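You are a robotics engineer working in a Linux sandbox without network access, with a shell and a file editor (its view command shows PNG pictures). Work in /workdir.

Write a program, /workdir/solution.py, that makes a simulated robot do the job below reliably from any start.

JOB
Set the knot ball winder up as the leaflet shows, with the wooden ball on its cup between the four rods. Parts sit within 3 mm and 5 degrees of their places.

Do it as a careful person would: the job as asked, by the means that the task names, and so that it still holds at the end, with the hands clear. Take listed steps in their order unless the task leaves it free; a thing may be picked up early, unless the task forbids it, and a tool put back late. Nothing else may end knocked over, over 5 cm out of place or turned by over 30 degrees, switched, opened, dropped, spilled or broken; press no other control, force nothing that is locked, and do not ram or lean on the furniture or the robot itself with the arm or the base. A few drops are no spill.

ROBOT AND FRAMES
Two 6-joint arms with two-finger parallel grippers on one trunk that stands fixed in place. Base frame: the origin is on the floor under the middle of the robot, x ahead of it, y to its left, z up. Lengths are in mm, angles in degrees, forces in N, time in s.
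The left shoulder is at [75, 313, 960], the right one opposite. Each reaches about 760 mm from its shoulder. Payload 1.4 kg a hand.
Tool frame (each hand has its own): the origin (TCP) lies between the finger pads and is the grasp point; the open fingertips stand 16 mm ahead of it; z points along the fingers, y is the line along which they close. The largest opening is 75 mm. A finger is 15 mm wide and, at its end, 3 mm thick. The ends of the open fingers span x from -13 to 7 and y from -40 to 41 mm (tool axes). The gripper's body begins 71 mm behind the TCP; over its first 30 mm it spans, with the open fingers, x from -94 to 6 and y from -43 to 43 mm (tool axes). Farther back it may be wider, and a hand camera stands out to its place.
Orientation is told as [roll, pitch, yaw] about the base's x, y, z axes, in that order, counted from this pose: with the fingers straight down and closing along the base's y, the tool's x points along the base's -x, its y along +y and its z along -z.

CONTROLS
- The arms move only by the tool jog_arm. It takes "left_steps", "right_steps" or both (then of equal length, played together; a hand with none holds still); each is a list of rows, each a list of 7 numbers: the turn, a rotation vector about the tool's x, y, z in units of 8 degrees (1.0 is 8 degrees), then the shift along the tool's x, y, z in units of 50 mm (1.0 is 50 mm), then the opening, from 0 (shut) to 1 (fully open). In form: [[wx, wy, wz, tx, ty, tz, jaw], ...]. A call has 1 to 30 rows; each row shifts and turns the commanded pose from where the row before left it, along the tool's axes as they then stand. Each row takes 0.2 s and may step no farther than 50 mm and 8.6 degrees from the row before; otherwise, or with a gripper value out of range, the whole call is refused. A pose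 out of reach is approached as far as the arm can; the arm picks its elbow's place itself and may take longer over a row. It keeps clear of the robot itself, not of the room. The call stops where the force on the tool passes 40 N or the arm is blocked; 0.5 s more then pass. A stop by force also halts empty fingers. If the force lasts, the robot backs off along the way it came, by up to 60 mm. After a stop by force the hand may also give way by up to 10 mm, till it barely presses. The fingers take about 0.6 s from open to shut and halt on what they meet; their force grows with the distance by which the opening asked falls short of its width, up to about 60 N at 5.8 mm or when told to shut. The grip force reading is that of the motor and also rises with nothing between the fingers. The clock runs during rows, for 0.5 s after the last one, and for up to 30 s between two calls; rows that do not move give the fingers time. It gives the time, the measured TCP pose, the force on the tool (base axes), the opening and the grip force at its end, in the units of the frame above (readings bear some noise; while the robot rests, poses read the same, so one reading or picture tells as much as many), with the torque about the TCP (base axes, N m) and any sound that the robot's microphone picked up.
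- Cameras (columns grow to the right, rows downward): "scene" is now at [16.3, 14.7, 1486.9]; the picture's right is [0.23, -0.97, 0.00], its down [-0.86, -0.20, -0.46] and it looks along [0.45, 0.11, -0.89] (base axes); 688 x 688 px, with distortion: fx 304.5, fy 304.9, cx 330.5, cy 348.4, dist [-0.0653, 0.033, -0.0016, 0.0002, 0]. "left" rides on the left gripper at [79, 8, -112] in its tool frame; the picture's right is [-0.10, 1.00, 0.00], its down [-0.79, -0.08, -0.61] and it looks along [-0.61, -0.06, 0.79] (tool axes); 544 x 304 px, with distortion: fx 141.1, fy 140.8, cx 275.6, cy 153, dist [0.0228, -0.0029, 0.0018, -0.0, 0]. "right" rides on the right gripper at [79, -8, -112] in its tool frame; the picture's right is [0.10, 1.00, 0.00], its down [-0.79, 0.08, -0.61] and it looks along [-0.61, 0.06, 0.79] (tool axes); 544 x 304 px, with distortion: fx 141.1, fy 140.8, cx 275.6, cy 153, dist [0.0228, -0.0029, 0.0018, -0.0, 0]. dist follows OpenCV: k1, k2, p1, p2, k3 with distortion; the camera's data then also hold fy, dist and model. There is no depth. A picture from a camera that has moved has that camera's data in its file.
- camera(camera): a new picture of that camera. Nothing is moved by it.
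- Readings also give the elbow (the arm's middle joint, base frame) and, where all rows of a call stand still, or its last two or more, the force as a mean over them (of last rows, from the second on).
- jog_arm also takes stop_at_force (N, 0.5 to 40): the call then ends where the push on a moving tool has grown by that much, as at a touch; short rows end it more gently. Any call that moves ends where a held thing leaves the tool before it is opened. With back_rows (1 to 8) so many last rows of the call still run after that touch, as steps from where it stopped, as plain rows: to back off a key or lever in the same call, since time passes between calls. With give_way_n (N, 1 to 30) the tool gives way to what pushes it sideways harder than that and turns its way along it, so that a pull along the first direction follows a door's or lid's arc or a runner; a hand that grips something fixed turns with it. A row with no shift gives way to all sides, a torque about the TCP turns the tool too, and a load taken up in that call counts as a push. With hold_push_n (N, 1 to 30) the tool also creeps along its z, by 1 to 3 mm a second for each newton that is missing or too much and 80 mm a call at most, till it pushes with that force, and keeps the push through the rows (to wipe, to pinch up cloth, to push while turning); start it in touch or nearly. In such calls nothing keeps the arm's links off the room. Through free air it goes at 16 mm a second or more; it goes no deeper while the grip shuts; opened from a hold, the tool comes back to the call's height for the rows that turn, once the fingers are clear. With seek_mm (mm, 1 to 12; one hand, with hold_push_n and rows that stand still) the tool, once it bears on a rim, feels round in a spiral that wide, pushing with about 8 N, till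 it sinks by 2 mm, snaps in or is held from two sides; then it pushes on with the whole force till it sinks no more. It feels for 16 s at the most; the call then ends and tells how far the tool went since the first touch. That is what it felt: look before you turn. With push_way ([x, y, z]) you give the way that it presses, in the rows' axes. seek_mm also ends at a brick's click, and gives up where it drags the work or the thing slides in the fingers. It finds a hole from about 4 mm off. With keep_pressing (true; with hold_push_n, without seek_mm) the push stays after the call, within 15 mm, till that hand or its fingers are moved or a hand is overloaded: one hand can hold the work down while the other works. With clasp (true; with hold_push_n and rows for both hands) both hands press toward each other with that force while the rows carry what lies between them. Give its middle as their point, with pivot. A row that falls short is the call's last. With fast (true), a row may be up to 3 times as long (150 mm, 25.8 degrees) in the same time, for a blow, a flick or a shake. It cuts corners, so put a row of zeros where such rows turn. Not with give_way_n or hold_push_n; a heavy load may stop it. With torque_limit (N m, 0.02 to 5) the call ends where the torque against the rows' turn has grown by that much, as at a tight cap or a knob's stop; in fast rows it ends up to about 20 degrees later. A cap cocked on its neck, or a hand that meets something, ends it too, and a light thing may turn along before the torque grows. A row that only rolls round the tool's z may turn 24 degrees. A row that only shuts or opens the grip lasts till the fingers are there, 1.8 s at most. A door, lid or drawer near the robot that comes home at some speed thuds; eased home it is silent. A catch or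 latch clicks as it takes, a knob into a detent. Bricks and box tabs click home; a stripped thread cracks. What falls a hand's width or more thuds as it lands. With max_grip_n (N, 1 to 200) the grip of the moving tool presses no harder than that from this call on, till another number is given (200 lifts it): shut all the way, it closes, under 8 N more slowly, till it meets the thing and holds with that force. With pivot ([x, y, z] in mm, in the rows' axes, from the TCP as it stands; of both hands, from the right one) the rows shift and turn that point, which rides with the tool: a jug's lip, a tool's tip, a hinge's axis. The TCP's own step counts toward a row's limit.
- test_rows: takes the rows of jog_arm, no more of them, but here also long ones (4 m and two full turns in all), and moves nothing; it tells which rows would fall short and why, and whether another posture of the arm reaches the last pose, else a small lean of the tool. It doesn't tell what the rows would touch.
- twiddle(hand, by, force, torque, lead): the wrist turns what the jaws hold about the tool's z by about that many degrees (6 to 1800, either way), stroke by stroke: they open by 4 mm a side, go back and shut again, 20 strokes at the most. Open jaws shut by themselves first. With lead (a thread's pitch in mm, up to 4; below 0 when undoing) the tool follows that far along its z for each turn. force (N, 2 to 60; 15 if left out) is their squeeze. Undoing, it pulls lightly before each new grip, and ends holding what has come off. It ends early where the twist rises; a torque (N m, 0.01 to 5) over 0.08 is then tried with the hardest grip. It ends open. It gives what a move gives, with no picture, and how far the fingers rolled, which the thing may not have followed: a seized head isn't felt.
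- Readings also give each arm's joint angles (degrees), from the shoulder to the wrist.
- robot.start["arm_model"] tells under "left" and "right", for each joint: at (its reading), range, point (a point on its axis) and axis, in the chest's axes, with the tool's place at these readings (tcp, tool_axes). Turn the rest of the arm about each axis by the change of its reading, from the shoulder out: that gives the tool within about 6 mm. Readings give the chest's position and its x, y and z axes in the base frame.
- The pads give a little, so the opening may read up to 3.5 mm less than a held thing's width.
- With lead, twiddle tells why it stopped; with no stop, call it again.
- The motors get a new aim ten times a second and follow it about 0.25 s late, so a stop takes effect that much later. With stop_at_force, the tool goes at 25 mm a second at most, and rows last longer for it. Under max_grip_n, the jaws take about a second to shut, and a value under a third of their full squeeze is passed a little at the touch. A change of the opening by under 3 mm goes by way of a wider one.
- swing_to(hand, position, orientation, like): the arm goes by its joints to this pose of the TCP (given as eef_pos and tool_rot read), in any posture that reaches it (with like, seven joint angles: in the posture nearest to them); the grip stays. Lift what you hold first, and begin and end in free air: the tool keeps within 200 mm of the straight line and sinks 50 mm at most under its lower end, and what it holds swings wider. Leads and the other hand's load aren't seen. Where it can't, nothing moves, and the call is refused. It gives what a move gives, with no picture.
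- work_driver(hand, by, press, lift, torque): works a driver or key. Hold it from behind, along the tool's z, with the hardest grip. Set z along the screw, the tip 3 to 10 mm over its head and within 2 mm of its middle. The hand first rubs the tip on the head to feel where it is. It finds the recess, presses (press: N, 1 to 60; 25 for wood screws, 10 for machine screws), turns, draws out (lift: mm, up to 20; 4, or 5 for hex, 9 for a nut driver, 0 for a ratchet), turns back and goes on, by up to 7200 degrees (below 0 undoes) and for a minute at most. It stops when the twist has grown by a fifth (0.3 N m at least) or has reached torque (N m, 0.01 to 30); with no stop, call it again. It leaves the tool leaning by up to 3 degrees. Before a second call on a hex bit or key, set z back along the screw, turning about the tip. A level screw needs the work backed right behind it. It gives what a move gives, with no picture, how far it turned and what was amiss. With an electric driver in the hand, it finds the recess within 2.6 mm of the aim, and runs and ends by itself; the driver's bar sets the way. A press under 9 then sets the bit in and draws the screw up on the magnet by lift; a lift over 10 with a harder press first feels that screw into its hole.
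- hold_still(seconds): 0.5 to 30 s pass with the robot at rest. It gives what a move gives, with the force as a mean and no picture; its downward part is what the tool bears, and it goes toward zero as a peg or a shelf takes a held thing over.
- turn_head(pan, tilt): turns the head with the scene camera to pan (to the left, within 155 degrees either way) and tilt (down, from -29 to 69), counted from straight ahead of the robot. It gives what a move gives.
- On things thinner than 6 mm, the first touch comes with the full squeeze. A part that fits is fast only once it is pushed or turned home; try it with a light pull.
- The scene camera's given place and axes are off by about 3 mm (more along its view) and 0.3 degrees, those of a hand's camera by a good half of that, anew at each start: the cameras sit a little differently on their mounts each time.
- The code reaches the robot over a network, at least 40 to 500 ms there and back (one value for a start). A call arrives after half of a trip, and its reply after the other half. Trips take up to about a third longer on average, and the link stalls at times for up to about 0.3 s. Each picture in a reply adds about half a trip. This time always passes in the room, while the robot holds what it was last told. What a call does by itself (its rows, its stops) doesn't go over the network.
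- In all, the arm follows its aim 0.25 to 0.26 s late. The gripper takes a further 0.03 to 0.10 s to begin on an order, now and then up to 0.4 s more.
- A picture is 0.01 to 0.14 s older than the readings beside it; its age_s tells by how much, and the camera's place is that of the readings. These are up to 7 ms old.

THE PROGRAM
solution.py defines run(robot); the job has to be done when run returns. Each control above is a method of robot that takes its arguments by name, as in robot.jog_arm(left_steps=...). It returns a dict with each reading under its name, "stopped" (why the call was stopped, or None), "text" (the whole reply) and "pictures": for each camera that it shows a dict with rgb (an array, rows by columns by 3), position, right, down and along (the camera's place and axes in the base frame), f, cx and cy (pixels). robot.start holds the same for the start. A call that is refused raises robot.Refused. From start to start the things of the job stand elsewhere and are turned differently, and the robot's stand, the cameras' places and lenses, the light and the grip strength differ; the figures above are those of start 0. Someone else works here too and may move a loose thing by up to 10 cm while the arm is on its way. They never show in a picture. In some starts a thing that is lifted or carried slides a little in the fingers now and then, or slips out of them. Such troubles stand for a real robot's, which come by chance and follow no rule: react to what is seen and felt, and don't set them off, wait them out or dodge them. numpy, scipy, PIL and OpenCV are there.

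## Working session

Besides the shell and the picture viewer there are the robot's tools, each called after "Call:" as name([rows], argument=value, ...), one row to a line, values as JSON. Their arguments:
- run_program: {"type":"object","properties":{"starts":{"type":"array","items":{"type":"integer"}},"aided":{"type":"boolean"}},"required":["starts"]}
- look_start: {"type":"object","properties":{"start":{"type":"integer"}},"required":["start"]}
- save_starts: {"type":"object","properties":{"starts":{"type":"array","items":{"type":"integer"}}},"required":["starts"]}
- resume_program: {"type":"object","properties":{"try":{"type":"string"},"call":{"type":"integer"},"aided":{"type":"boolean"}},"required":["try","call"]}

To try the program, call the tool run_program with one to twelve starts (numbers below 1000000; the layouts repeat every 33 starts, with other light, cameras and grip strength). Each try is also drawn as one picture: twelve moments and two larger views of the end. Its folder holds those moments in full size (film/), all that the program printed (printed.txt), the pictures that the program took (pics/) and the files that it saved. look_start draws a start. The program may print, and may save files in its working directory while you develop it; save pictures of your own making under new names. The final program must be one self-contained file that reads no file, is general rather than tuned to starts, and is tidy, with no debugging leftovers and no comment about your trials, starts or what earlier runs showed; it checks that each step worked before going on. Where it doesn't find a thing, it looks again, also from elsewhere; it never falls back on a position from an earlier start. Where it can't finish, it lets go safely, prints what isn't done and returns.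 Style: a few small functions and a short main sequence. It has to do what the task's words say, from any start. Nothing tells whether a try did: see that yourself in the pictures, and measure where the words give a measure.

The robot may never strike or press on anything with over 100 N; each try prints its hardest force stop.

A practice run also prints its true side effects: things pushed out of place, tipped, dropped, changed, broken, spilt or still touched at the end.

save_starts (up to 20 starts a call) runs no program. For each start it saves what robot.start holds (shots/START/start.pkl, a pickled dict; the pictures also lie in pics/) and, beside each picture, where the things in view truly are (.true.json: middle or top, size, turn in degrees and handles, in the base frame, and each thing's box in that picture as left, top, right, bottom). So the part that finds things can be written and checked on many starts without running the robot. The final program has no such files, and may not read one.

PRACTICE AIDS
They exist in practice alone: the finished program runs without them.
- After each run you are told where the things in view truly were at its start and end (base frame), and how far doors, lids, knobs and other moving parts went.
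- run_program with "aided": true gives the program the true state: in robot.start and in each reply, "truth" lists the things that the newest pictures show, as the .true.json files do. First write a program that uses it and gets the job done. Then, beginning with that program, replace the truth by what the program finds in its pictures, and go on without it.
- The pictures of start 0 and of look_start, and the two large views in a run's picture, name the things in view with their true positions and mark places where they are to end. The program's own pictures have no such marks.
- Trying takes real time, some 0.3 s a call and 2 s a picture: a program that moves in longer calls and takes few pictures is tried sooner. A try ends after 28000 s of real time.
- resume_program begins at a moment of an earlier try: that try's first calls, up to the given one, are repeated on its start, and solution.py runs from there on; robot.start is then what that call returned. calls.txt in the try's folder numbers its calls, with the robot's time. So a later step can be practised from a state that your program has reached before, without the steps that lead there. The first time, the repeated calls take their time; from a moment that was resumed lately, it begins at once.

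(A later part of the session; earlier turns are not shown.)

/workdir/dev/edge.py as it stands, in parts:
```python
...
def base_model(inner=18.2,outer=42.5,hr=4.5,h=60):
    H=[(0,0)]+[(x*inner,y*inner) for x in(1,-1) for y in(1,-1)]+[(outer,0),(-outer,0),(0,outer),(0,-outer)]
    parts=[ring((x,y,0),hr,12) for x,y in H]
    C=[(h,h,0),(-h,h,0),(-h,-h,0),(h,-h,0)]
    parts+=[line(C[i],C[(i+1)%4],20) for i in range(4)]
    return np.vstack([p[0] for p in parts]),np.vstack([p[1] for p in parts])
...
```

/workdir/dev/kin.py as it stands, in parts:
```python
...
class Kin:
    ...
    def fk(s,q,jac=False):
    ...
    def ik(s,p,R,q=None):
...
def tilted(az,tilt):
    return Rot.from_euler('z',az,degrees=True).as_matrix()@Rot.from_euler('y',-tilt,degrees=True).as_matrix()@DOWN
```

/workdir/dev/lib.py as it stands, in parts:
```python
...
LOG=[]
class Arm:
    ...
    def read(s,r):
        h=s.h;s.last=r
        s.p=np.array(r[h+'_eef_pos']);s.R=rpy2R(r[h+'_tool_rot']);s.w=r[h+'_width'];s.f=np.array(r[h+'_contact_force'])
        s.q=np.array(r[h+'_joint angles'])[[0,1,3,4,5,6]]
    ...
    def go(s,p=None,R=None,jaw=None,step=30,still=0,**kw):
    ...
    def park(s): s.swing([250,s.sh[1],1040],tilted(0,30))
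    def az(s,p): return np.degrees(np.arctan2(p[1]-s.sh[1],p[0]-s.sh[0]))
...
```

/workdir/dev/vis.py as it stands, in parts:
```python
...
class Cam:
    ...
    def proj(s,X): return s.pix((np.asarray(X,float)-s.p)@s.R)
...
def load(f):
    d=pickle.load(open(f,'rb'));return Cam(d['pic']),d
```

```bash
cd /workdir; cat > /tmp/cal2.py <<'E'
import sys;sys.path.insert(0,'dev')
from edge import *
from kin import *
out=pickle.load(open('/tmp/cal.pkl','rb'))
# geometry
B={7:(400,15,762),8:(450,-35,762),5:(400,-35,762)}
G=[]
for f,o in out.items():
    if o['good']<155: continue
    s=int(f.split('start')[1][0]);c,d=load(f);m,n,ok=o['m'],o['n'],o['ok']
    def r(x):
        c.p=o['camp']+x[:3];c.R=Rot.from_rotvec(x[3:6]/200).as_matrix()@o['camR']
        P,T=base_model(*x[6:]);return np.sum((c.proj(P+B[s])-m)*n,1)[ok]
    x=least_squares(r,[0]*6+[18.2,42.5,4.5],loss='cauchy',f_scale=.2).x;G.append([*x[6:],np.median(abs(r(x)))])
print('geom',np.median(G,0),np.std(G,0))
for s in B:
  st=pickle.load(open(f'shots/{s}/start.pkl','rb'));am,LOG=pickle.load(open(f'runs/008_start{s}/log.pkl','rb'))
  for h in('left','right'):
    k=Kin(st,h);D=[o for f,o in out.items() if f'start{s}' in f and o['hand']==h and o['good']>125]
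    fe=np.array([k.fk(o['q'])[0]-o['p'] for o in D])
    for o in D:
        o['qq']=k.ik(o['p'],o['R'],o['q'])[0];o['qc']=k.ik(o['cp'],o['cR'],o['q'])[0]
        p,R,J,Pj=k.fk(o['qq'],True)
        g=lambda pt,upto:[np.cross(pt-Pj[i],[0,0,-1])@J[3:,i] if i<upto else 0 for i in range(6)]
        o['tau']=(1.0*np.array(g((Pj[1]+Pj[2])/2,2))+1.2*np.array(g((Pj[2]+Pj[3])/2,3))+1.3*np.array(g(Pj[5]*.8+p*.2,6)))/1000*9.81
        o['sg']=np.tanh((o['qc']-o['qq'])/.15)
    print(s,h,len(D),'fk-read',abs(fe).max(0))
    for name,use in(('off',[1,0,0]),('off+grav',[1,1,0]),('off+bl',[1,0,1]),('all',[1,1,1])):
        def r(x):
            e=[]
            for o in D:
                p,R=k.fk(o['qq']+x[:6]+use[1]*x[6:12]*o['tau']+use[2]*x[12:18]*o['sg'])
                e.append(np.r_[p+x[18:21]-o['pt'],np.degrees(Rot.from_matrix(R@o['Rt'].T).as_rotvec())*3])
            return np.r_[np.ravel(e),x[6:18]*.3,x[18:21]*.3]
        x=least_squares(r,np.zeros(21),loss='soft_l1',f_scale=.7).x;e=r(x)[:-15].reshape(-1,6)
        print('   ',name.ljust(8),'rms',(e.std(0)/[1,1,1,3,3,3]),x[:6],x[6:12] if use[1] else '',x[12:18] if use[2] else '',x[18:])
E
python3 /tmp/cal2.py
```

```text
geom [18.04 42.11  4.45  0.08] [0.06 0.16 0.1  0.02]
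7 left 14 fk-read [0.49 0.8  0.51]
    off      rms [0.71 1.   1.18 0.24 0.28 0.2 ] [-0.34 -0.68  0.82  0.83 -0.19  2.29]   [6.25 1.61 0.01]
    off+grav rms [0.61 0.97 1.24 0.23 0.27 0.2 ] [-0.34 -1.37 -0.53  0.93 -0.18  2.3 ] [0.   0.06 0.27 0.09 0.28 0.12]  [ 6.76  1.2  -0.94]
    off+bl   rms [0.64 0.79 1.11 0.24 0.29 0.12] [-0.36 -0.46  0.64  0.77 -0.19  2.26]  [-0.12 -0.06 -0.04 -0.03 -0.05 -0.03] [5.41 2.04 0.64]
    all      rms [0.51 0.75 1.18 0.25 0.3  0.12] [-0.34 -0.46 -0.38  0.74 -0.19  2.29] [-0.    0.01  0.16  0.27  0.37 -0.22] [-0.13 -0.05 -0.05 -0.02 -0.04 -0.03] [5.22 2.44 0.25]
7 right 25 fk-read [0.68 0.52 0.5 ]
    off      rms [1.22 1.3  1.   0.32 0.16 0.17] [-0.4  -0.43  0.36  4.28 -0.87  0.02]   [21.73 -3.58 -4.73]
    off+grav rms [1.05 1.35 0.96 0.29 0.19 0.16] [-0.41  0.51 -0.92  3.93 -0.88  0.01] [-0.   -0.05  0.14  0.63  0.39 -0.67]  [20.21 -4.9  -3.96]
    off+bl   rms [0.87 0.82 0.66 0.29 0.22 0.11] [-0.62  0.62 -1.12  4.72 -0.98 -0.16]  [-0.18 -0.11  0.01 -0.02 -0.12 -0.07] [17.08 -5.81 -4.28]
    all      rms [0.71 0.85 0.69 0.29 0.24 0.1 ] [-0.62  1.71 -2.88  4.34 -0.97 -0.16] [-0.   -0.07  0.27  0.39  0.43 -0.18] [-0.19 -0.09 -0.   -0.02 -0.1  -0.07] [15.86 -6.86 -2.7 ]
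8 left 16 fk-read [0.63 0.59 0.59]
    off      rms [0.83 1.07 1.08 0.25 0.2  0.17] [ 0.35  0.13  0.2  -2.06  1.98  0.84]   [-0.98 -0.68  1.49]
    off+grav rms [0.77 1.04 1.02 0.21 0.18 0.19] [ 0.4  -0.97 -0.11 -2.04  1.95  0.88] [-0.    0.09  0.02  0.57 -1.48 -0.29]  [-0.46 -0.81 -0.41]
    off+bl   rms [0.53 0.77 0.91 0.22 0.2  0.12] [ 0.34  0.58 -0.09 -2.25  1.96  0.82]  [-0.14 -0.05 -0.05 -0.05  0.02 -0.11] [-2.31  0.22  3.63]
    all      rms [0.53 0.71 0.76 0.2  0.19 0.14] [ 0.43 -0.89 -0.21 -2.02  1.97  0.89] [ 0.    0.12 -0.03  0.5  -1.16 -0.61] [-0.14 -0.07  0.   -0.04 -0.   -0.12] [-1.29  0.28  0.66]
8 right 19 fk-read [0.5  0.82 0.72]
    off      rms [1.19 1.77 0.73 0.41 0.22 0.17] [-0.15 -1.13  1.83 -2.28  0.09 -0.33]   [-2.46 -2.52  0.01]
    off+grav rms [0.87 1.68 0.74 0.4  0.28 0.16] [-0.21 -0.23  1.49 -2.61  0.01 -0.37] [ 0.   -0.04 -0.09  0.93  1.02 -0.08]  [-4.65 -3.37 -0.01]
    off+bl   rms [0.91 1.18 0.78 0.45 0.22 0.12] [ 0.09 -0.64  0.96 -1.91  0.14 -0.12]  [-0.17 -0.04  0.02 -0.06 -0.16 -0.03] [-3.63 -5.28 -0.4 ]
    all      rms [0.76 1.13 0.76 0.42 0.26 0.11] [-0.08  0.42  1.11 -2.42  0.04 -0.26] [ 0.   -0.06 -0.15  1.    0.64  0.28] [-0.17 -0.03 -0.    0.04 -0.11 -0.02] [-5.9  -5.17  0.17]
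5 left 11 fk-read [0.46 0.36 0.38]
    off      rms [0.9  0.9  1.03 0.28 0.26 0.21] [ 1.02  0.07  0.05 -1.05  4.33  1.47]   [ 2.24 -2.21  2.56]
    off+grav rms [0.86 0.92 0.86 0.23 0.27 0.21] [ 1.04 -0.02  5.34 -1.31  4.34  1.49] [-0.    0.02 -1.15  1.44 -0.15  0.38]  [ 1.85 -1.56  0.39]
    off+bl   rms [0.71 0.84 0.92 0.24 0.27 0.16] [ 0.94  0.74 -1.01 -0.68  4.33  1.41]  [-0.15 -0.03  0.03 -0.07 -0.07 -0.1 ] [-0.32 -0.68  2.69]
    all      rms [0.63 0.8  0.66 0.26 0.27 0.17] [ 0.98  0.24  6.56 -1.53  4.37  1.45] [-0.    0.02 -1.43  1.73 -0.84  0.22] [-0.15 -0.07 -0.02  0.03 -0.13 -0.11] [ 0.62 -1.12  1.14]
5 right 22 fk-read [0.49 0.36 0.68]
    off      rms [1.06 1.36 0.83 0.38 0.22 0.17] [ 0.24 -0.39  0.49  1.4   1.75  0.71]   [10.01  0.1   0.74]
    off+grav rms [0.86 1.35 0.91 0.33 0.25 0.17] [ 0.07  0.24 -1.79  1.06  1.68  0.56] [ 0.   -0.02  0.35  0.69  0.04 -0.54]  [ 7.71 -0.23  1.01]
    off+bl   rms [0.93 1.28 0.86 0.36 0.24 0.16] [0.05 0.11 0.06 1.32 1.66 0.52]  [-0.11 -0.08 -0.02  0.01 -0.07 -0.08] [7.48 0.25 1.91]
    all      rms [0.7  1.22 0.91 0.3  0.29 0.15] [-0.17  1.19 -1.75  1.    1.55  0.32] [-0.   -0.07  0.21  0.86  0.18 -0.83] [-0.13 -0.04 -0.06 -0.   -0.06 -0.08] [4.5  0.03 1.84]
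```

```bash
cd /workdir; cat > /tmp/cal3.py <<'E'
import sys;sys.path.insert(0,'dev')
from edge import *
from kin import *
out=pickle.load(open('/tmp/cal.pkl','rb'))
B={7:(400,15,762),8:(450,-35,762),5:(400,-35,762)}
for s in B:
  st=pickle.load(open(f'shots/{s}/start.pkl','rb'))
  for h in('left','right'):
    k=Kin(st,h);D=[o for f,o in out.items() if f'start{s}' in f and o['hand']==h and o['good']>125]
    for o in D:
        o['qq']=k.ik(o['p'],o['R'],o['q'])[0];o['qc']=k.ik(o['cp'],o['cR'],o['q'])[0]
        p,R,J,Pj=k.fk(o['qq'],True)
        g=lambda pt,upto:[np.cross(pt-Pj[i],[0,0,-1])@J[3:,i] if i<upto else 0 for i in range(6)]
        o['tau']=(1.0*np.array(g((Pj[1]+Pj[2])/2,2))+1.2*np.array(g((Pj[2]+Pj[3])/2,3))+1.3*np.array(g(Pj[5]*.8+p*.2,6)))/1000*9.81
        o['sg']=np.tanh((o['qc']-o['qq'])/.15)
    print(s,h,len(D))
    for name,use in(('off',[0,0,0]),('off+tool',[1,0,0]),('+bl',[1,0,1]),('all',[1,1,1])):
        def r(x):
            e=[]
            for o in D:
                p,R=k.fk(o['qq']+x[:6]+use[1]*x[6:12]*o['tau']+use[2]*x[12:18]*o['sg'])
                p=p+use[0]*R@x[18:21];R=R@Rot.from_rotvec(use[0]*x[21:24],degrees=True).as_matrix()
                e.append(np.r_[p-o['pt'],np.degrees(Rot.from_matrix(R@o['Rt'].T).as_rotvec())*3])
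            return np.r_[np.ravel(e),x[6:18]*.5,x[18:21]*.1,x[21:24]*.3,x[:6]*.2]
        x=least_squares(r,np.zeros(24),loss='soft_l1',f_scale=.7).x;e=r(x)[:-24].reshape(-1,6)
        print('   ',name.ljust(8),'rms',(np.sqrt((e**2).mean(0))/[1,1,1,3,3,3]),x[:6],x[6:12] if use[1] else '',x[18:] if use[0] else '')
E
python3 /tmp/cal3.py
```

```text
7 left 14
    off      rms [0.84 1.36 1.27 0.26 0.32 0.2 ] [-1.06 -0.01 -0.18  1.07 -0.43  1.63]  
    off+tool rms [0.55 1.44 1.32 0.26 0.28 0.2 ] [-0.93  0.07  0.2   0.71  0.08  1.27]  [-1.47 -0.74 -1.83  0.5  -0.02 -0.48]
    +bl      rms [0.62 0.9  1.25 0.27 0.29 0.1 ] [-1.04  0.34 -0.09  0.65  0.05  1.25]  [-0.33 -1.59 -2.85  0.52  0.03 -0.4 ]
    all      rms [0.52 0.91 1.19 0.28 0.29 0.11] [-0.97  1.44 -0.08  0.58  0.2   1.29] [ 0.   -0.09 -0.02 -0.24 -0.72 -0.21] [-0.3  -1.45 -4.83  0.64 -0.01 -0.42]
7 right 25
    off      rms [1.4  2.73 1.6  0.28 0.44 0.19] [-2.55  2.92 -3.84  5.08 -1.69 -1.95]  
    off+tool rms [1.2  2.67 1.41 0.26 0.24 0.15] [-1.8   3.07 -3.88  5.47 -0.5  -1.07]  [-1.88 -3.94 -0.65 -0.96 -0.5  -0.16]
    +bl      rms [0.98 1.96 1.   0.27 0.24 0.12] [-2.    2.98 -3.97  5.34 -0.61 -1.12]  [-0.12 -2.67  0.24 -0.96 -0.18 -0.26]
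    all      rms [0.71 1.96 0.72 0.26 0.14 0.12] [-2.01  5.13 -5.44  4.89 -0.3  -1.08] [-0.   -0.2   0.21  0.9  -0.34 -0.09] [ 0.34 -1.67 -0.64 -1.28 -0.27 -0.32]
8 left 16
    off      rms [0.87 1.08 1.12 0.27 0.2  0.17] [ 0.49  0.02  0.05 -1.81  2.03  0.96]  
    off+tool rms [0.8  0.8  1.09 0.21 0.17 0.18] [ 0.53  0.12  0.07 -1.12  1.66  0.68]  [-3.68  0.87 -0.24 -0.33 -0.84 -0.37]
    +bl      rms [0.52 0.6  1.06 0.21 0.16 0.12] [ 0.6   0.27 -0.12 -1.18  1.78  0.7 ]  [-2.97  1.13 -0.77 -0.25 -0.74 -0.41]
    all      rms [0.52 0.6  0.75 0.21 0.17 0.11] [ 0.65 -1.14  0.06 -1.32  1.86  0.72] [ 0.    0.13 -0.07  0.54 -0.37  0.05] [-2.26  1.28  0.28 -0.19 -0.67 -0.43]
8 right 19
    off      rms [1.21 1.91 0.73 0.42 0.24 0.17] [-0.27 -1.82  2.92 -2.66  0.02 -0.44]  
    off+tool rms [0.7  1.21 1.   0.37 0.2  0.17] [-0.14 -0.45  1.25 -1.9   0.04 -0.26]  [ 2.2  -0.71 -4.57  0.03 -0.55 -0.06]
    +bl      rms [0.67 0.59 1.1  0.36 0.2  0.12] [-0.23 -0.49  1.04 -1.73 -0.07 -0.3 ]  [ 3.25 -0.31 -3.74  0.07 -0.46 -0.11]
    all      rms [0.62 0.62 1.16 0.34 0.16 0.12] [-0.21 -0.48  1.69 -2.1   0.04 -0.28] [ 0.   -0.   -0.19  1.02 -0.06  0.3 ] [ 4.12 -0.2  -2.81 -0.03 -0.49 -0.11]
5 left 11
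    off      rms [1.14 1.15 1.01 0.28 0.26 0.21] [ 1.01  0.68 -1.52 -0.13  4.32  1.44]  
    off+tool rms [0.92 0.69 0.93 0.28 0.23 0.21] [ 1.43  0.82 -1.22 -0.16  4.39  1.11]  [-2.84  3.12 -1.61 -0.07 -0.33 -0.75]
    +bl      rms [0.57 0.5  0.85 0.3  0.23 0.14] [ 1.35  0.73 -1.09 -0.15  4.45  1.12]  [-3.33  2.08 -1.38 -0.02 -0.39 -0.67]
    all      rms [0.54 0.48 0.76 0.29 0.24 0.14] [ 1.37  0.72  1.48 -0.49  4.42  1.11] [-0.    0.   -0.55  1.02 -0.15  0.09] [-2.87  2.38 -0.7  -0.07 -0.44 -0.69]
5 right 22
    off      rms [1.34 1.7  1.19 0.31 0.31 0.18] [-0.58  1.14 -2.    2.32  1.4  -0.02]  
    off+tool rms [1.03 1.79 1.22 0.3  0.2  0.16] [-0.38  1.62 -1.71  2.09  1.94  0.12]  [-3.56 -0.28 -3.47 -0.47 -0.56  0.07]
    +bl      rms [0.85 1.27 1.28 0.28 0.19 0.15] [-0.41  1.92 -2.01  2.13  1.78  0.08]  [-2.86 -0.03 -4.4  -0.33 -0.6   0.04]
    all      rms [0.66 1.17 1.02 0.26 0.19 0.15] [-0.41  3.49 -3.27  1.81  1.96  0.11] [-0.   -0.17  0.21  0.61 -0.31 -0.14] [-2.15  0.51 -4.65 -0.52 -0.6   0.  ]
```

```bash
cd /workdir; cat > /tmp/fr.py <<'E'
import sys;sys.path.insert(0,'dev')
from edge import *
from kin import *
for s in (7,8,5):
  st=pickle.load(open(f'shots/{s}/start.pkl','rb'));am,LOG=pickle.load(open(f'runs/008_start{s}/log.pkl','rb'))
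  for h in('left','right'):
    k=Kin(st,h);D=[o for o in LOG if o['h']==h]
    qq=np.array([k.ik(o['p'],o['R'],o['q'])[0] for o in D]);qc=np.array([k.ik(o['cp'],o['cR'],o['q'])[0] for o in D])
    e=(qq-qc)[1:];d=np.diff(qc,axis=0)
    o=[]
    for j in range(6):
        a=e[d[:,j]>2,j];b=e[d[:,j]<-2,j]
        o.append(f'+{a.mean():5.2f}({a.std():.2f}) -{b.mean():5.2f}({b.std():.2f})')
    print(s,h[0],' | '.join(o))
E
python3 /tmp/fr.py
```

```text
7 l +-0.13(0.09) - 0.24(0.06) | +-0.95(0.32) - 0.92(0.15) | +-0.50(0.18) - 0.84(0.55) | +-0.74(0.32) - 0.49(0.17) | +-0.52(0.09) - 0.52(0.14) | +-0.38(0.10) - 0.47(0.12)
7 r +-0.21(0.09) - 0.27(0.08) | +-0.83(0.18) - 0.94(0.38) | +-0.29(0.28) - 0.59(0.18) | +-0.65(0.15) - 0.48(0.27) | +-0.46(0.15) - 0.41(0.17) | +-0.34(0.15) - 0.38(0.14)
8 l +-0.21(0.18) - 0.32(0.14) | +-1.10(0.68) - 1.09(0.30) | +-0.35(0.40) - 1.14(0.98) | +-0.91(0.41) - 0.54(0.40) | +-0.38(0.20) - 0.56(0.15) | +-0.33(0.25) - 0.46(0.16)
8 r +-0.21(0.11) - 0.19(0.13) | +-0.98(0.23) - 1.05(0.13) | +-0.45(0.56) - 0.77(0.29) | +-0.79(0.29) - 0.58(0.43) | +-0.56(0.14) - 0.44(0.13) | +-0.34(0.18) - 0.42(0.09)
5 l +-0.15(0.12) - 0.17(0.14) | +-1.05(0.58) - 1.00(0.19) | +-0.37(0.49) - 1.02(1.01) | +-1.00(0.64) - 0.59(0.26) | +-0.55(0.10) - 0.28(0.16) | +-0.61(0.13) - 0.29(0.19)
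5 r +-0.38(0.12) - 0.02(0.20) | +-0.80(0.22) - 0.99(0.26) | +-0.43(0.33) - 0.78(0.31) | +-0.70(0.35) - 0.37(0.44) | +-0.73(0.18) - 0.33(0.17) | +-0.69(0.21) - 0.17(0.20)
```

```bash
cd /workdir
cat > solution.py <<'E'
import sys; sys.path.insert(0,'/workdir/dev')
from lib import *
import io,contextlib
def run(robot):
  L,Rr=Arm(robot,'left'),Arm(robot,'right')
  with open('out.txt','w') as f, contextlib.redirect_stdout(f):
    Rr.park();L.park()
    a=L;p=np.array([430,20,930.]);R=tilted(a.az(p),30);a.go(p,R);q0=a.k.ik(p,R,a.q)[0]
    amp=np.array([.6,1.8,1.3,1.3,1.1,1.0])
    for i in range(90):
        ph=(i/36+np.arange(6)*.0)%1;tri=np.where(ph<.25,4*ph,np.where(ph<.75,2-4*ph,4*ph-4))
        a.go(*a.k.fk(q0+amp*tri*[1,1,-1,1,1,1]))
    for i in range(8): a.go()
    for i in range(12):
        a.go(*a.k.fk(q0+amp*(1 if i%2 else -1)*(1-i/24)));a.go();a.go()
    pickle.dump((robot.start,LOG),open('log.pkl','wb'))
E
```

```text
(no output)
```

Call:
run_program(starts=[7,8])

```text
start 7: the program ran to its end; ended at 119 s after 137 calls; force stops 0; side effects: none; picture: runs/009_start7/film.png
truly, at the start (base frame, mm): winding rod middle [528.0, 186.0, 805.0], turned -105.0 degrees; winding rod middle [516.0, 140.0, 805.0], turned -105.0 degrees; winding rod middle [482.0, 199.0, 805.0], turned -105.0 degrees; winding rod middle [470.0, 152.0, 805.0], turned -105.0 degrees; cup post middle [353.0, 224.0, 761.0], turned 121.0 degrees; wooden ball middle [499.0, -82.0, 759.0], turned 52.0 degrees; keeper plate middle [408.0, -258.0, 753.0], turned 62.0 degrees; cord end fuser plug middle [330.0, 603.0, 830.0], turned 180.0 degrees; ball rest middle [455.0, -135.0, 746.0], turned -90.0 degrees; cord end fuser cord middle [329.0, 691.0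, 760.0]; rod block middle [476.0, 175.0, 751.0], turned -105.0 degrees; cord end fuser middle [250.0, 850.0, 813.0], turned 180.0 degrees; leaflet middle [699.0, -14.0, 873.0], turned -92.0 degrees; fuser power key middle [325.0, 880.0, 792.0], slid to -0.0 (shut 0.0, open 2.0)
truly, at the end (base frame, mm): winding rod middle [528.0, 186.0, 805.0], turned -105.0 degrees; winding rod middle [516.0, 140.0, 805.0], turned -105.0 degrees; winding rod middle [482.0, 199.0, 805.0], turned -105.0 degrees; winding rod middle [470.0, 152.0, 805.0], turned -105.0 degrees; cup post middle [353.0, 224.0, 761.0], turned 121.0 degrees; wooden ball middle [499.0, -82.0, 759.0], turned 52.0 degrees; keeper plate middle [408.0, -258.0, 753.0], turned 62.0 degrees; rod block middle [476.0, 175.0, 751.0], turned -105.0 degrees; ball rest middle [455.0, -135.0, 746.0], turned -90.0 degrees; leaflet middle [699.0, -14.0, 873.0], turned -92.0 degrees
truly, parts that move: fuser power key slides from 0 (shut) to 2 (open) mm: -0 at the start, -0 to -0 on the way, -0 at the end

start 8: the program ran to its end; ended at 136 s after 137 calls; force stops 0; side effects: none; picture: runs/009_start8/film.png
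truly, at the start (base frame, mm): winding rod middle [487.0, 194.0, 805.0], turned -85.0 degrees; winding rod middle [491.0, 146.0, 805.0], turned -85.0 degrees; winding rod middle [439.0, 190.0, 805.0], turned -85.0 degrees; winding rod middle [443.0, 142.0, 805.0], turned -85.0 degrees; cup post middle [589.0, -17.0, 761.0], turned -180.0 degrees; wooden ball middle [423.0, -180.0, 759.0], turned 103.0 degrees; keeper plate middle [405.0, -279.0, 753.0], turned -161.0 degrees; cord end fuser cord middle [379.0, 641.0, 760.0]; ball rest middle [505.0, -185.0, 746.0], turned -90.0 degrees; fuser plunger middle [230.0, 800.0, 886.0], slid to -0.0 (shut 0.0, open 22.0); rod block middle [441.0, 166.0, 751.0], turned -85.0 degrees; cord end fuser middle [300.0, 800.0, 813.0], turned 180.0 degrees; fuser power key middle [375.0, 830.0, 792.0], slid to -0.0 (shut 0.0, open 2.0)
truly, at the end (base frame, mm): winding rod middle [487.0, 194.0, 805.0], turned -85.0 degrees; winding rod middle [491.0, 146.0, 805.0], turned -85.0 degrees; winding rod middle [439.0, 190.0, 805.0], turned -85.0 degrees; winding rod middle [443.0, 142.0, 805.0], turned -85.0 degrees; cup post middle [589.0, -17.0, 761.0], turned -180.0 degrees; wooden ball middle [423.0, -180.0, 759.0], turned 103.0 degrees; keeper plate middle [405.0, -279.0, 753.0], turned -161.0 degrees; rod block middle [441.0, 166.0, 751.0], turned -85.0 degrees; ball rest middle [505.0, -185.0, 746.0], turned -90.0 degrees; leaflet middle [783.0, -28.0, 873.0], turned -85.0 degrees
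truly, parts that move: fuser plunger slides from 0 (shut) to 22 (open) mm: -0 at the start, -0 to -0 on the way, -0 at the end; fuser power key slides from 0 (shut) to 2 (open) mm: -0 at the start, -0 to -0 on the way, -0 at the end
```

```bash
cd /workdir; cat > dev/plot.py <<'E'
import cv2,numpy as np
COL=[(200,0,0),(0,0,220),(0,150,0),(0,150,200),(150,0,150),(0,0,0)]
def plot(series,w=700,h=150,title=''):
    im=np.full((h,w,3),255,'u1');lo=min(np.min(s) for s in series);hi=max(np.max(s) for s in series)+1e-9
    for s,c in zip(series,COL):
        pts=np.c_[np.linspace(5,w-5,len(s)),h-5-(np.array(s)-lo)/(hi-lo)*(h-10)]
        cv2.polylines(im,[(pts*16).astype('i4')],False,c,1,cv2.LINE_AA,4)
        for p in pts: cv2.circle(im,tuple(p.astype(int)),1,c,-1)
    cv2.putText(im,f'{title} [{lo:.2f},{hi:.2f}]',(5,12),0,.45,(0,0,0),1);cv2.rectangle(im,(0,0),(w-1,h-1),(180,180,180));return im
E
cat > /tmp/fr.py <<'E'
import sys;sys.path.insert(0,'dev')
from edge import *
from kin import *
from plot import *
C=[]
for s in (7,8):
    st,D=pickle.load(open(f'runs/009_start{s}/log.pkl','rb'));k=Kin(st,'left')
    qq=np.array([k.ik(o['p'],o['R'],o['q'])[0] for o in D]);qc=np.array([k.ik(o['cp'],o['cR'],o['q'])[0] for o in D])
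    C.append(np.vstack([plot([qc[:,j],qq[:,j],[o['q'][j] for o in D]],title=str(j),w=760,h=170) for j in range(6)]))
cv2.imwrite('/tmp/a.png',np.hstack(C))
E
python3 /tmp/fr.py
```

```text
(no output)
```

View /tmp/a.png

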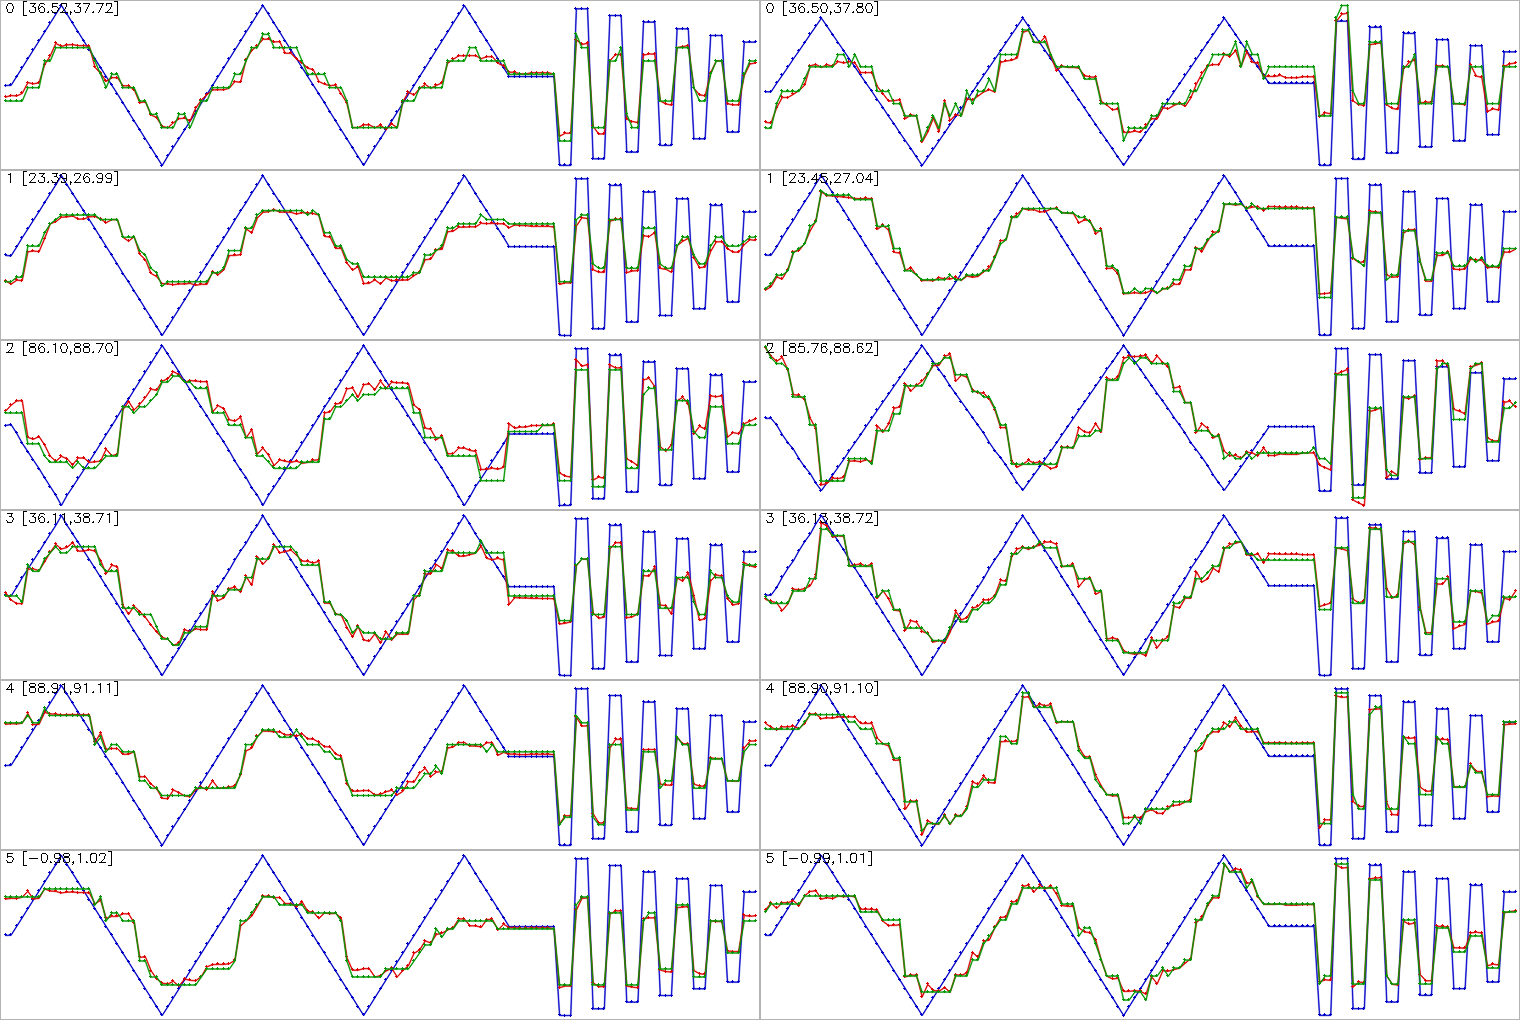

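```bash
cd /workdir; cat > solution.py <<'E'
import sys; sys.path.insert(0,'/workdir/dev')
from lib import *
import io,contextlib
def run(robot):
  L,Rr=Arm(robot,'left'),Arm(robot,'right')
  with open('out.txt','w') as f, contextlib.redirect_stdout(f):
    Rr.park();L.park()
    a=L;p=np.array([430,20,930.]);R=tilted(a.az(p),30);a.go(p,R)
    amp=np.array([.6,1.9,1.3,1.4,1.1,1.0])
    now=lambda:a.k.ik(a.p,a.R,a.q)[0]
    for j in (1,3,5,0):
        q0=now();a.go(*a.k.fk(q0))
        for v in [.3,.4,.5,.6,.7,.8,.9,1,0,-.1,-.2,-.3,-.4,-.5,-.6,-.7,-.8]:
            q=q0.copy();q[j]+=v*amp[j];a.go(*a.k.fk(q))
    # pulses
    for j in (1,3,5,0):
        for v in [.4,.5,.6,.7,.8,.9,-.4,-.5,-.6,-.7,-.8,-.9,.7,.7,.7,-.7,-.7,-.7]:
            q0=now();q=q0.copy();q[j]+=v*amp[j]
            rows=a.rows(*a.k.fk(q),1)+a.rows(*a.k.fk(q0),1)
            a.read(robot.jog_arm(left_steps=rows));LOG.append(dict(h='left',cp=a.k.fk(q)[0],cR=a.k.fk(q)[1],p=a.p,R=a.R,q=a.q))
    pickle.dump((robot.start,LOG),open('log.pkl','wb'))
E
```

```text
(no output)
```

Call:
run_program(starts=[7,8], aided=true)

```text
start 7: the program ran to its end; ended at 139 s after 147 calls; force stops 0; side effects: none; picture: runs/010_start7/film.png
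truly, at the start (base frame, mm): winding rod middle [528.0, 186.0, 805.0], turned -105.0 degrees; winding rod middle [516.0, 140.0, 805.0], turned -105.0 degrees; winding rod middle [482.0, 199.0, 805.0], turned -105.0 degrees; winding rod middle [470.0, 152.0, 805.0], turned -105.0 degrees; cup post middle [353.0, 224.0, 761.0], turned 121.0 degrees; wooden ball middle [499.0, -82.0, 759.0], turned 52.0 degrees; keeper plate middle [408.0, -258.0, 753.0], turned 62.0 degrees; cord end fuser plug middle [330.0, 603.0, 830.0], turned 180.0 degrees; ball rest middle [455.0, -135.0, 746.0], turned -90.0 degrees; cord end fuser cord middle [329.0, 691.0, 760.0]; rod block middle [476.0, 175.0, 751.0], turned -105.0 degrees; cord end fuser middle [250.0, 850.0, 813.0], turned 180.0 degrees; leaflet middle [699.0, -14.0, 873.0], turned -92.0 degrees; fuser power key middle [325.0, 880.0, 792.0], slid to -0.0 (shut 0.0, open 2.0)
truly, at the end (base frame, mm): winding rod middle [528.0, 186.0, 805.0], turned -105.0 degrees; winding rod middle [516.0, 140.0, 805.0], turned -105.0 degrees; winding rod middle [482.0, 199.0, 805.0], turned -105.0 degrees; winding rod middle [470.0, 152.0, 805.0], turned -105.0 degrees; cup post middle [353.0, 224.0, 761.0], turned 121.0 degrees; wooden ball middle [499.0, -82.0, 759.0], turned 52.0 degrees; keeper plate middle [408.0, -258.0, 753.0], turned 62.0 degrees; rod block middle [476.0, 175.0, 751.0], turned -105.0 degrees; ball rest middle [455.0, -135.0, 746.0], turned -90.0 degrees; leaflet middle [699.0, -14.0, 873.0], turned -92.0 degrees
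truly, parts that move: fuser power key slides from 0 (shut) to 2 (open) mm: -0 at the start, -0 to -0 on the way, -0 at the end

start 8: the program ran to its end; ended at 159 s after 147 calls; force stops 0; side effects: none; picture: runs/010_start8/film.png
truly, at the start (base frame, mm): winding rod middle [487.0, 194.0, 805.0], turned -85.0 degrees; winding rod middle [491.0, 146.0, 805.0], turned -85.0 degrees; winding rod middle [439.0, 190.0, 805.0], turned -85.0 degrees; winding rod middle [443.0, 142.0, 805.0], turned -85.0 degrees; cup post middle [589.0, -17.0, 761.0], turned -180.0 degrees; wooden ball middle [423.0, -180.0, 759.0], turned 103.0 degrees; keeper plate middle [405.0, -279.0, 753.0], turned -161.0 degrees; cord end fuser cord middle [379.0, 641.0, 760.0]; ball rest middle [505.0, -185.0, 746.0], turned -90.0 degrees; fuser plunger middle [230.0, 800.0, 886.0], slid to -0.0 (shut 0.0, open 22.0); rod block middle [441.0, 166.0, 751.0], turned -85.0 degrees; cord end fuser middle [300.0, 800.0, 813.0], turned 180.0 degrees; fuser power key middle [375.0, 830.0, 792.0], slid to -0.0 (shut 0.0, open 2.0)
truly, at the end (base frame, mm): winding rod middle [487.0, 194.0, 805.0], turned -85.0 degrees; winding rod middle [491.0, 146.0, 805.0], turned -85.0 degrees; winding rod middle [439.0, 190.0, 805.0], turned -85.0 degrees; winding rod middle [443.0, 142.0, 805.0], turned -85.0 degrees; cup post middle [589.0, -17.0, 761.0], turned -180.0 degrees; wooden ball middle [423.0, -180.0, 759.0], turned 103.0 degrees; keeper plate middle [405.0, -279.0, 753.0], turned -161.0 degrees; rod block middle [441.0, 166.0, 751.0], turned -85.0 degrees; ball rest middle [505.0, -185.0, 746.0], turned -90.0 degrees; leaflet middle [783.0, -28.0, 873.0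], turned -85.0 degrees
truly, parts that move: fuser plunger slides from 0 (shut) to 22 (open) mm: -0 at the start, -0 to -0 on the way, -0 at the end; fuser power key slides from 0 (shut) to 2 (open) mm: -0 at the start, -0 to -0 on the way, -0 at the end
```

```bash
cd /workdir; sed -i 's/009_start/010_start/' /tmp/fr.py; python3 /tmp/fr.py
```

```text
(no output)
```

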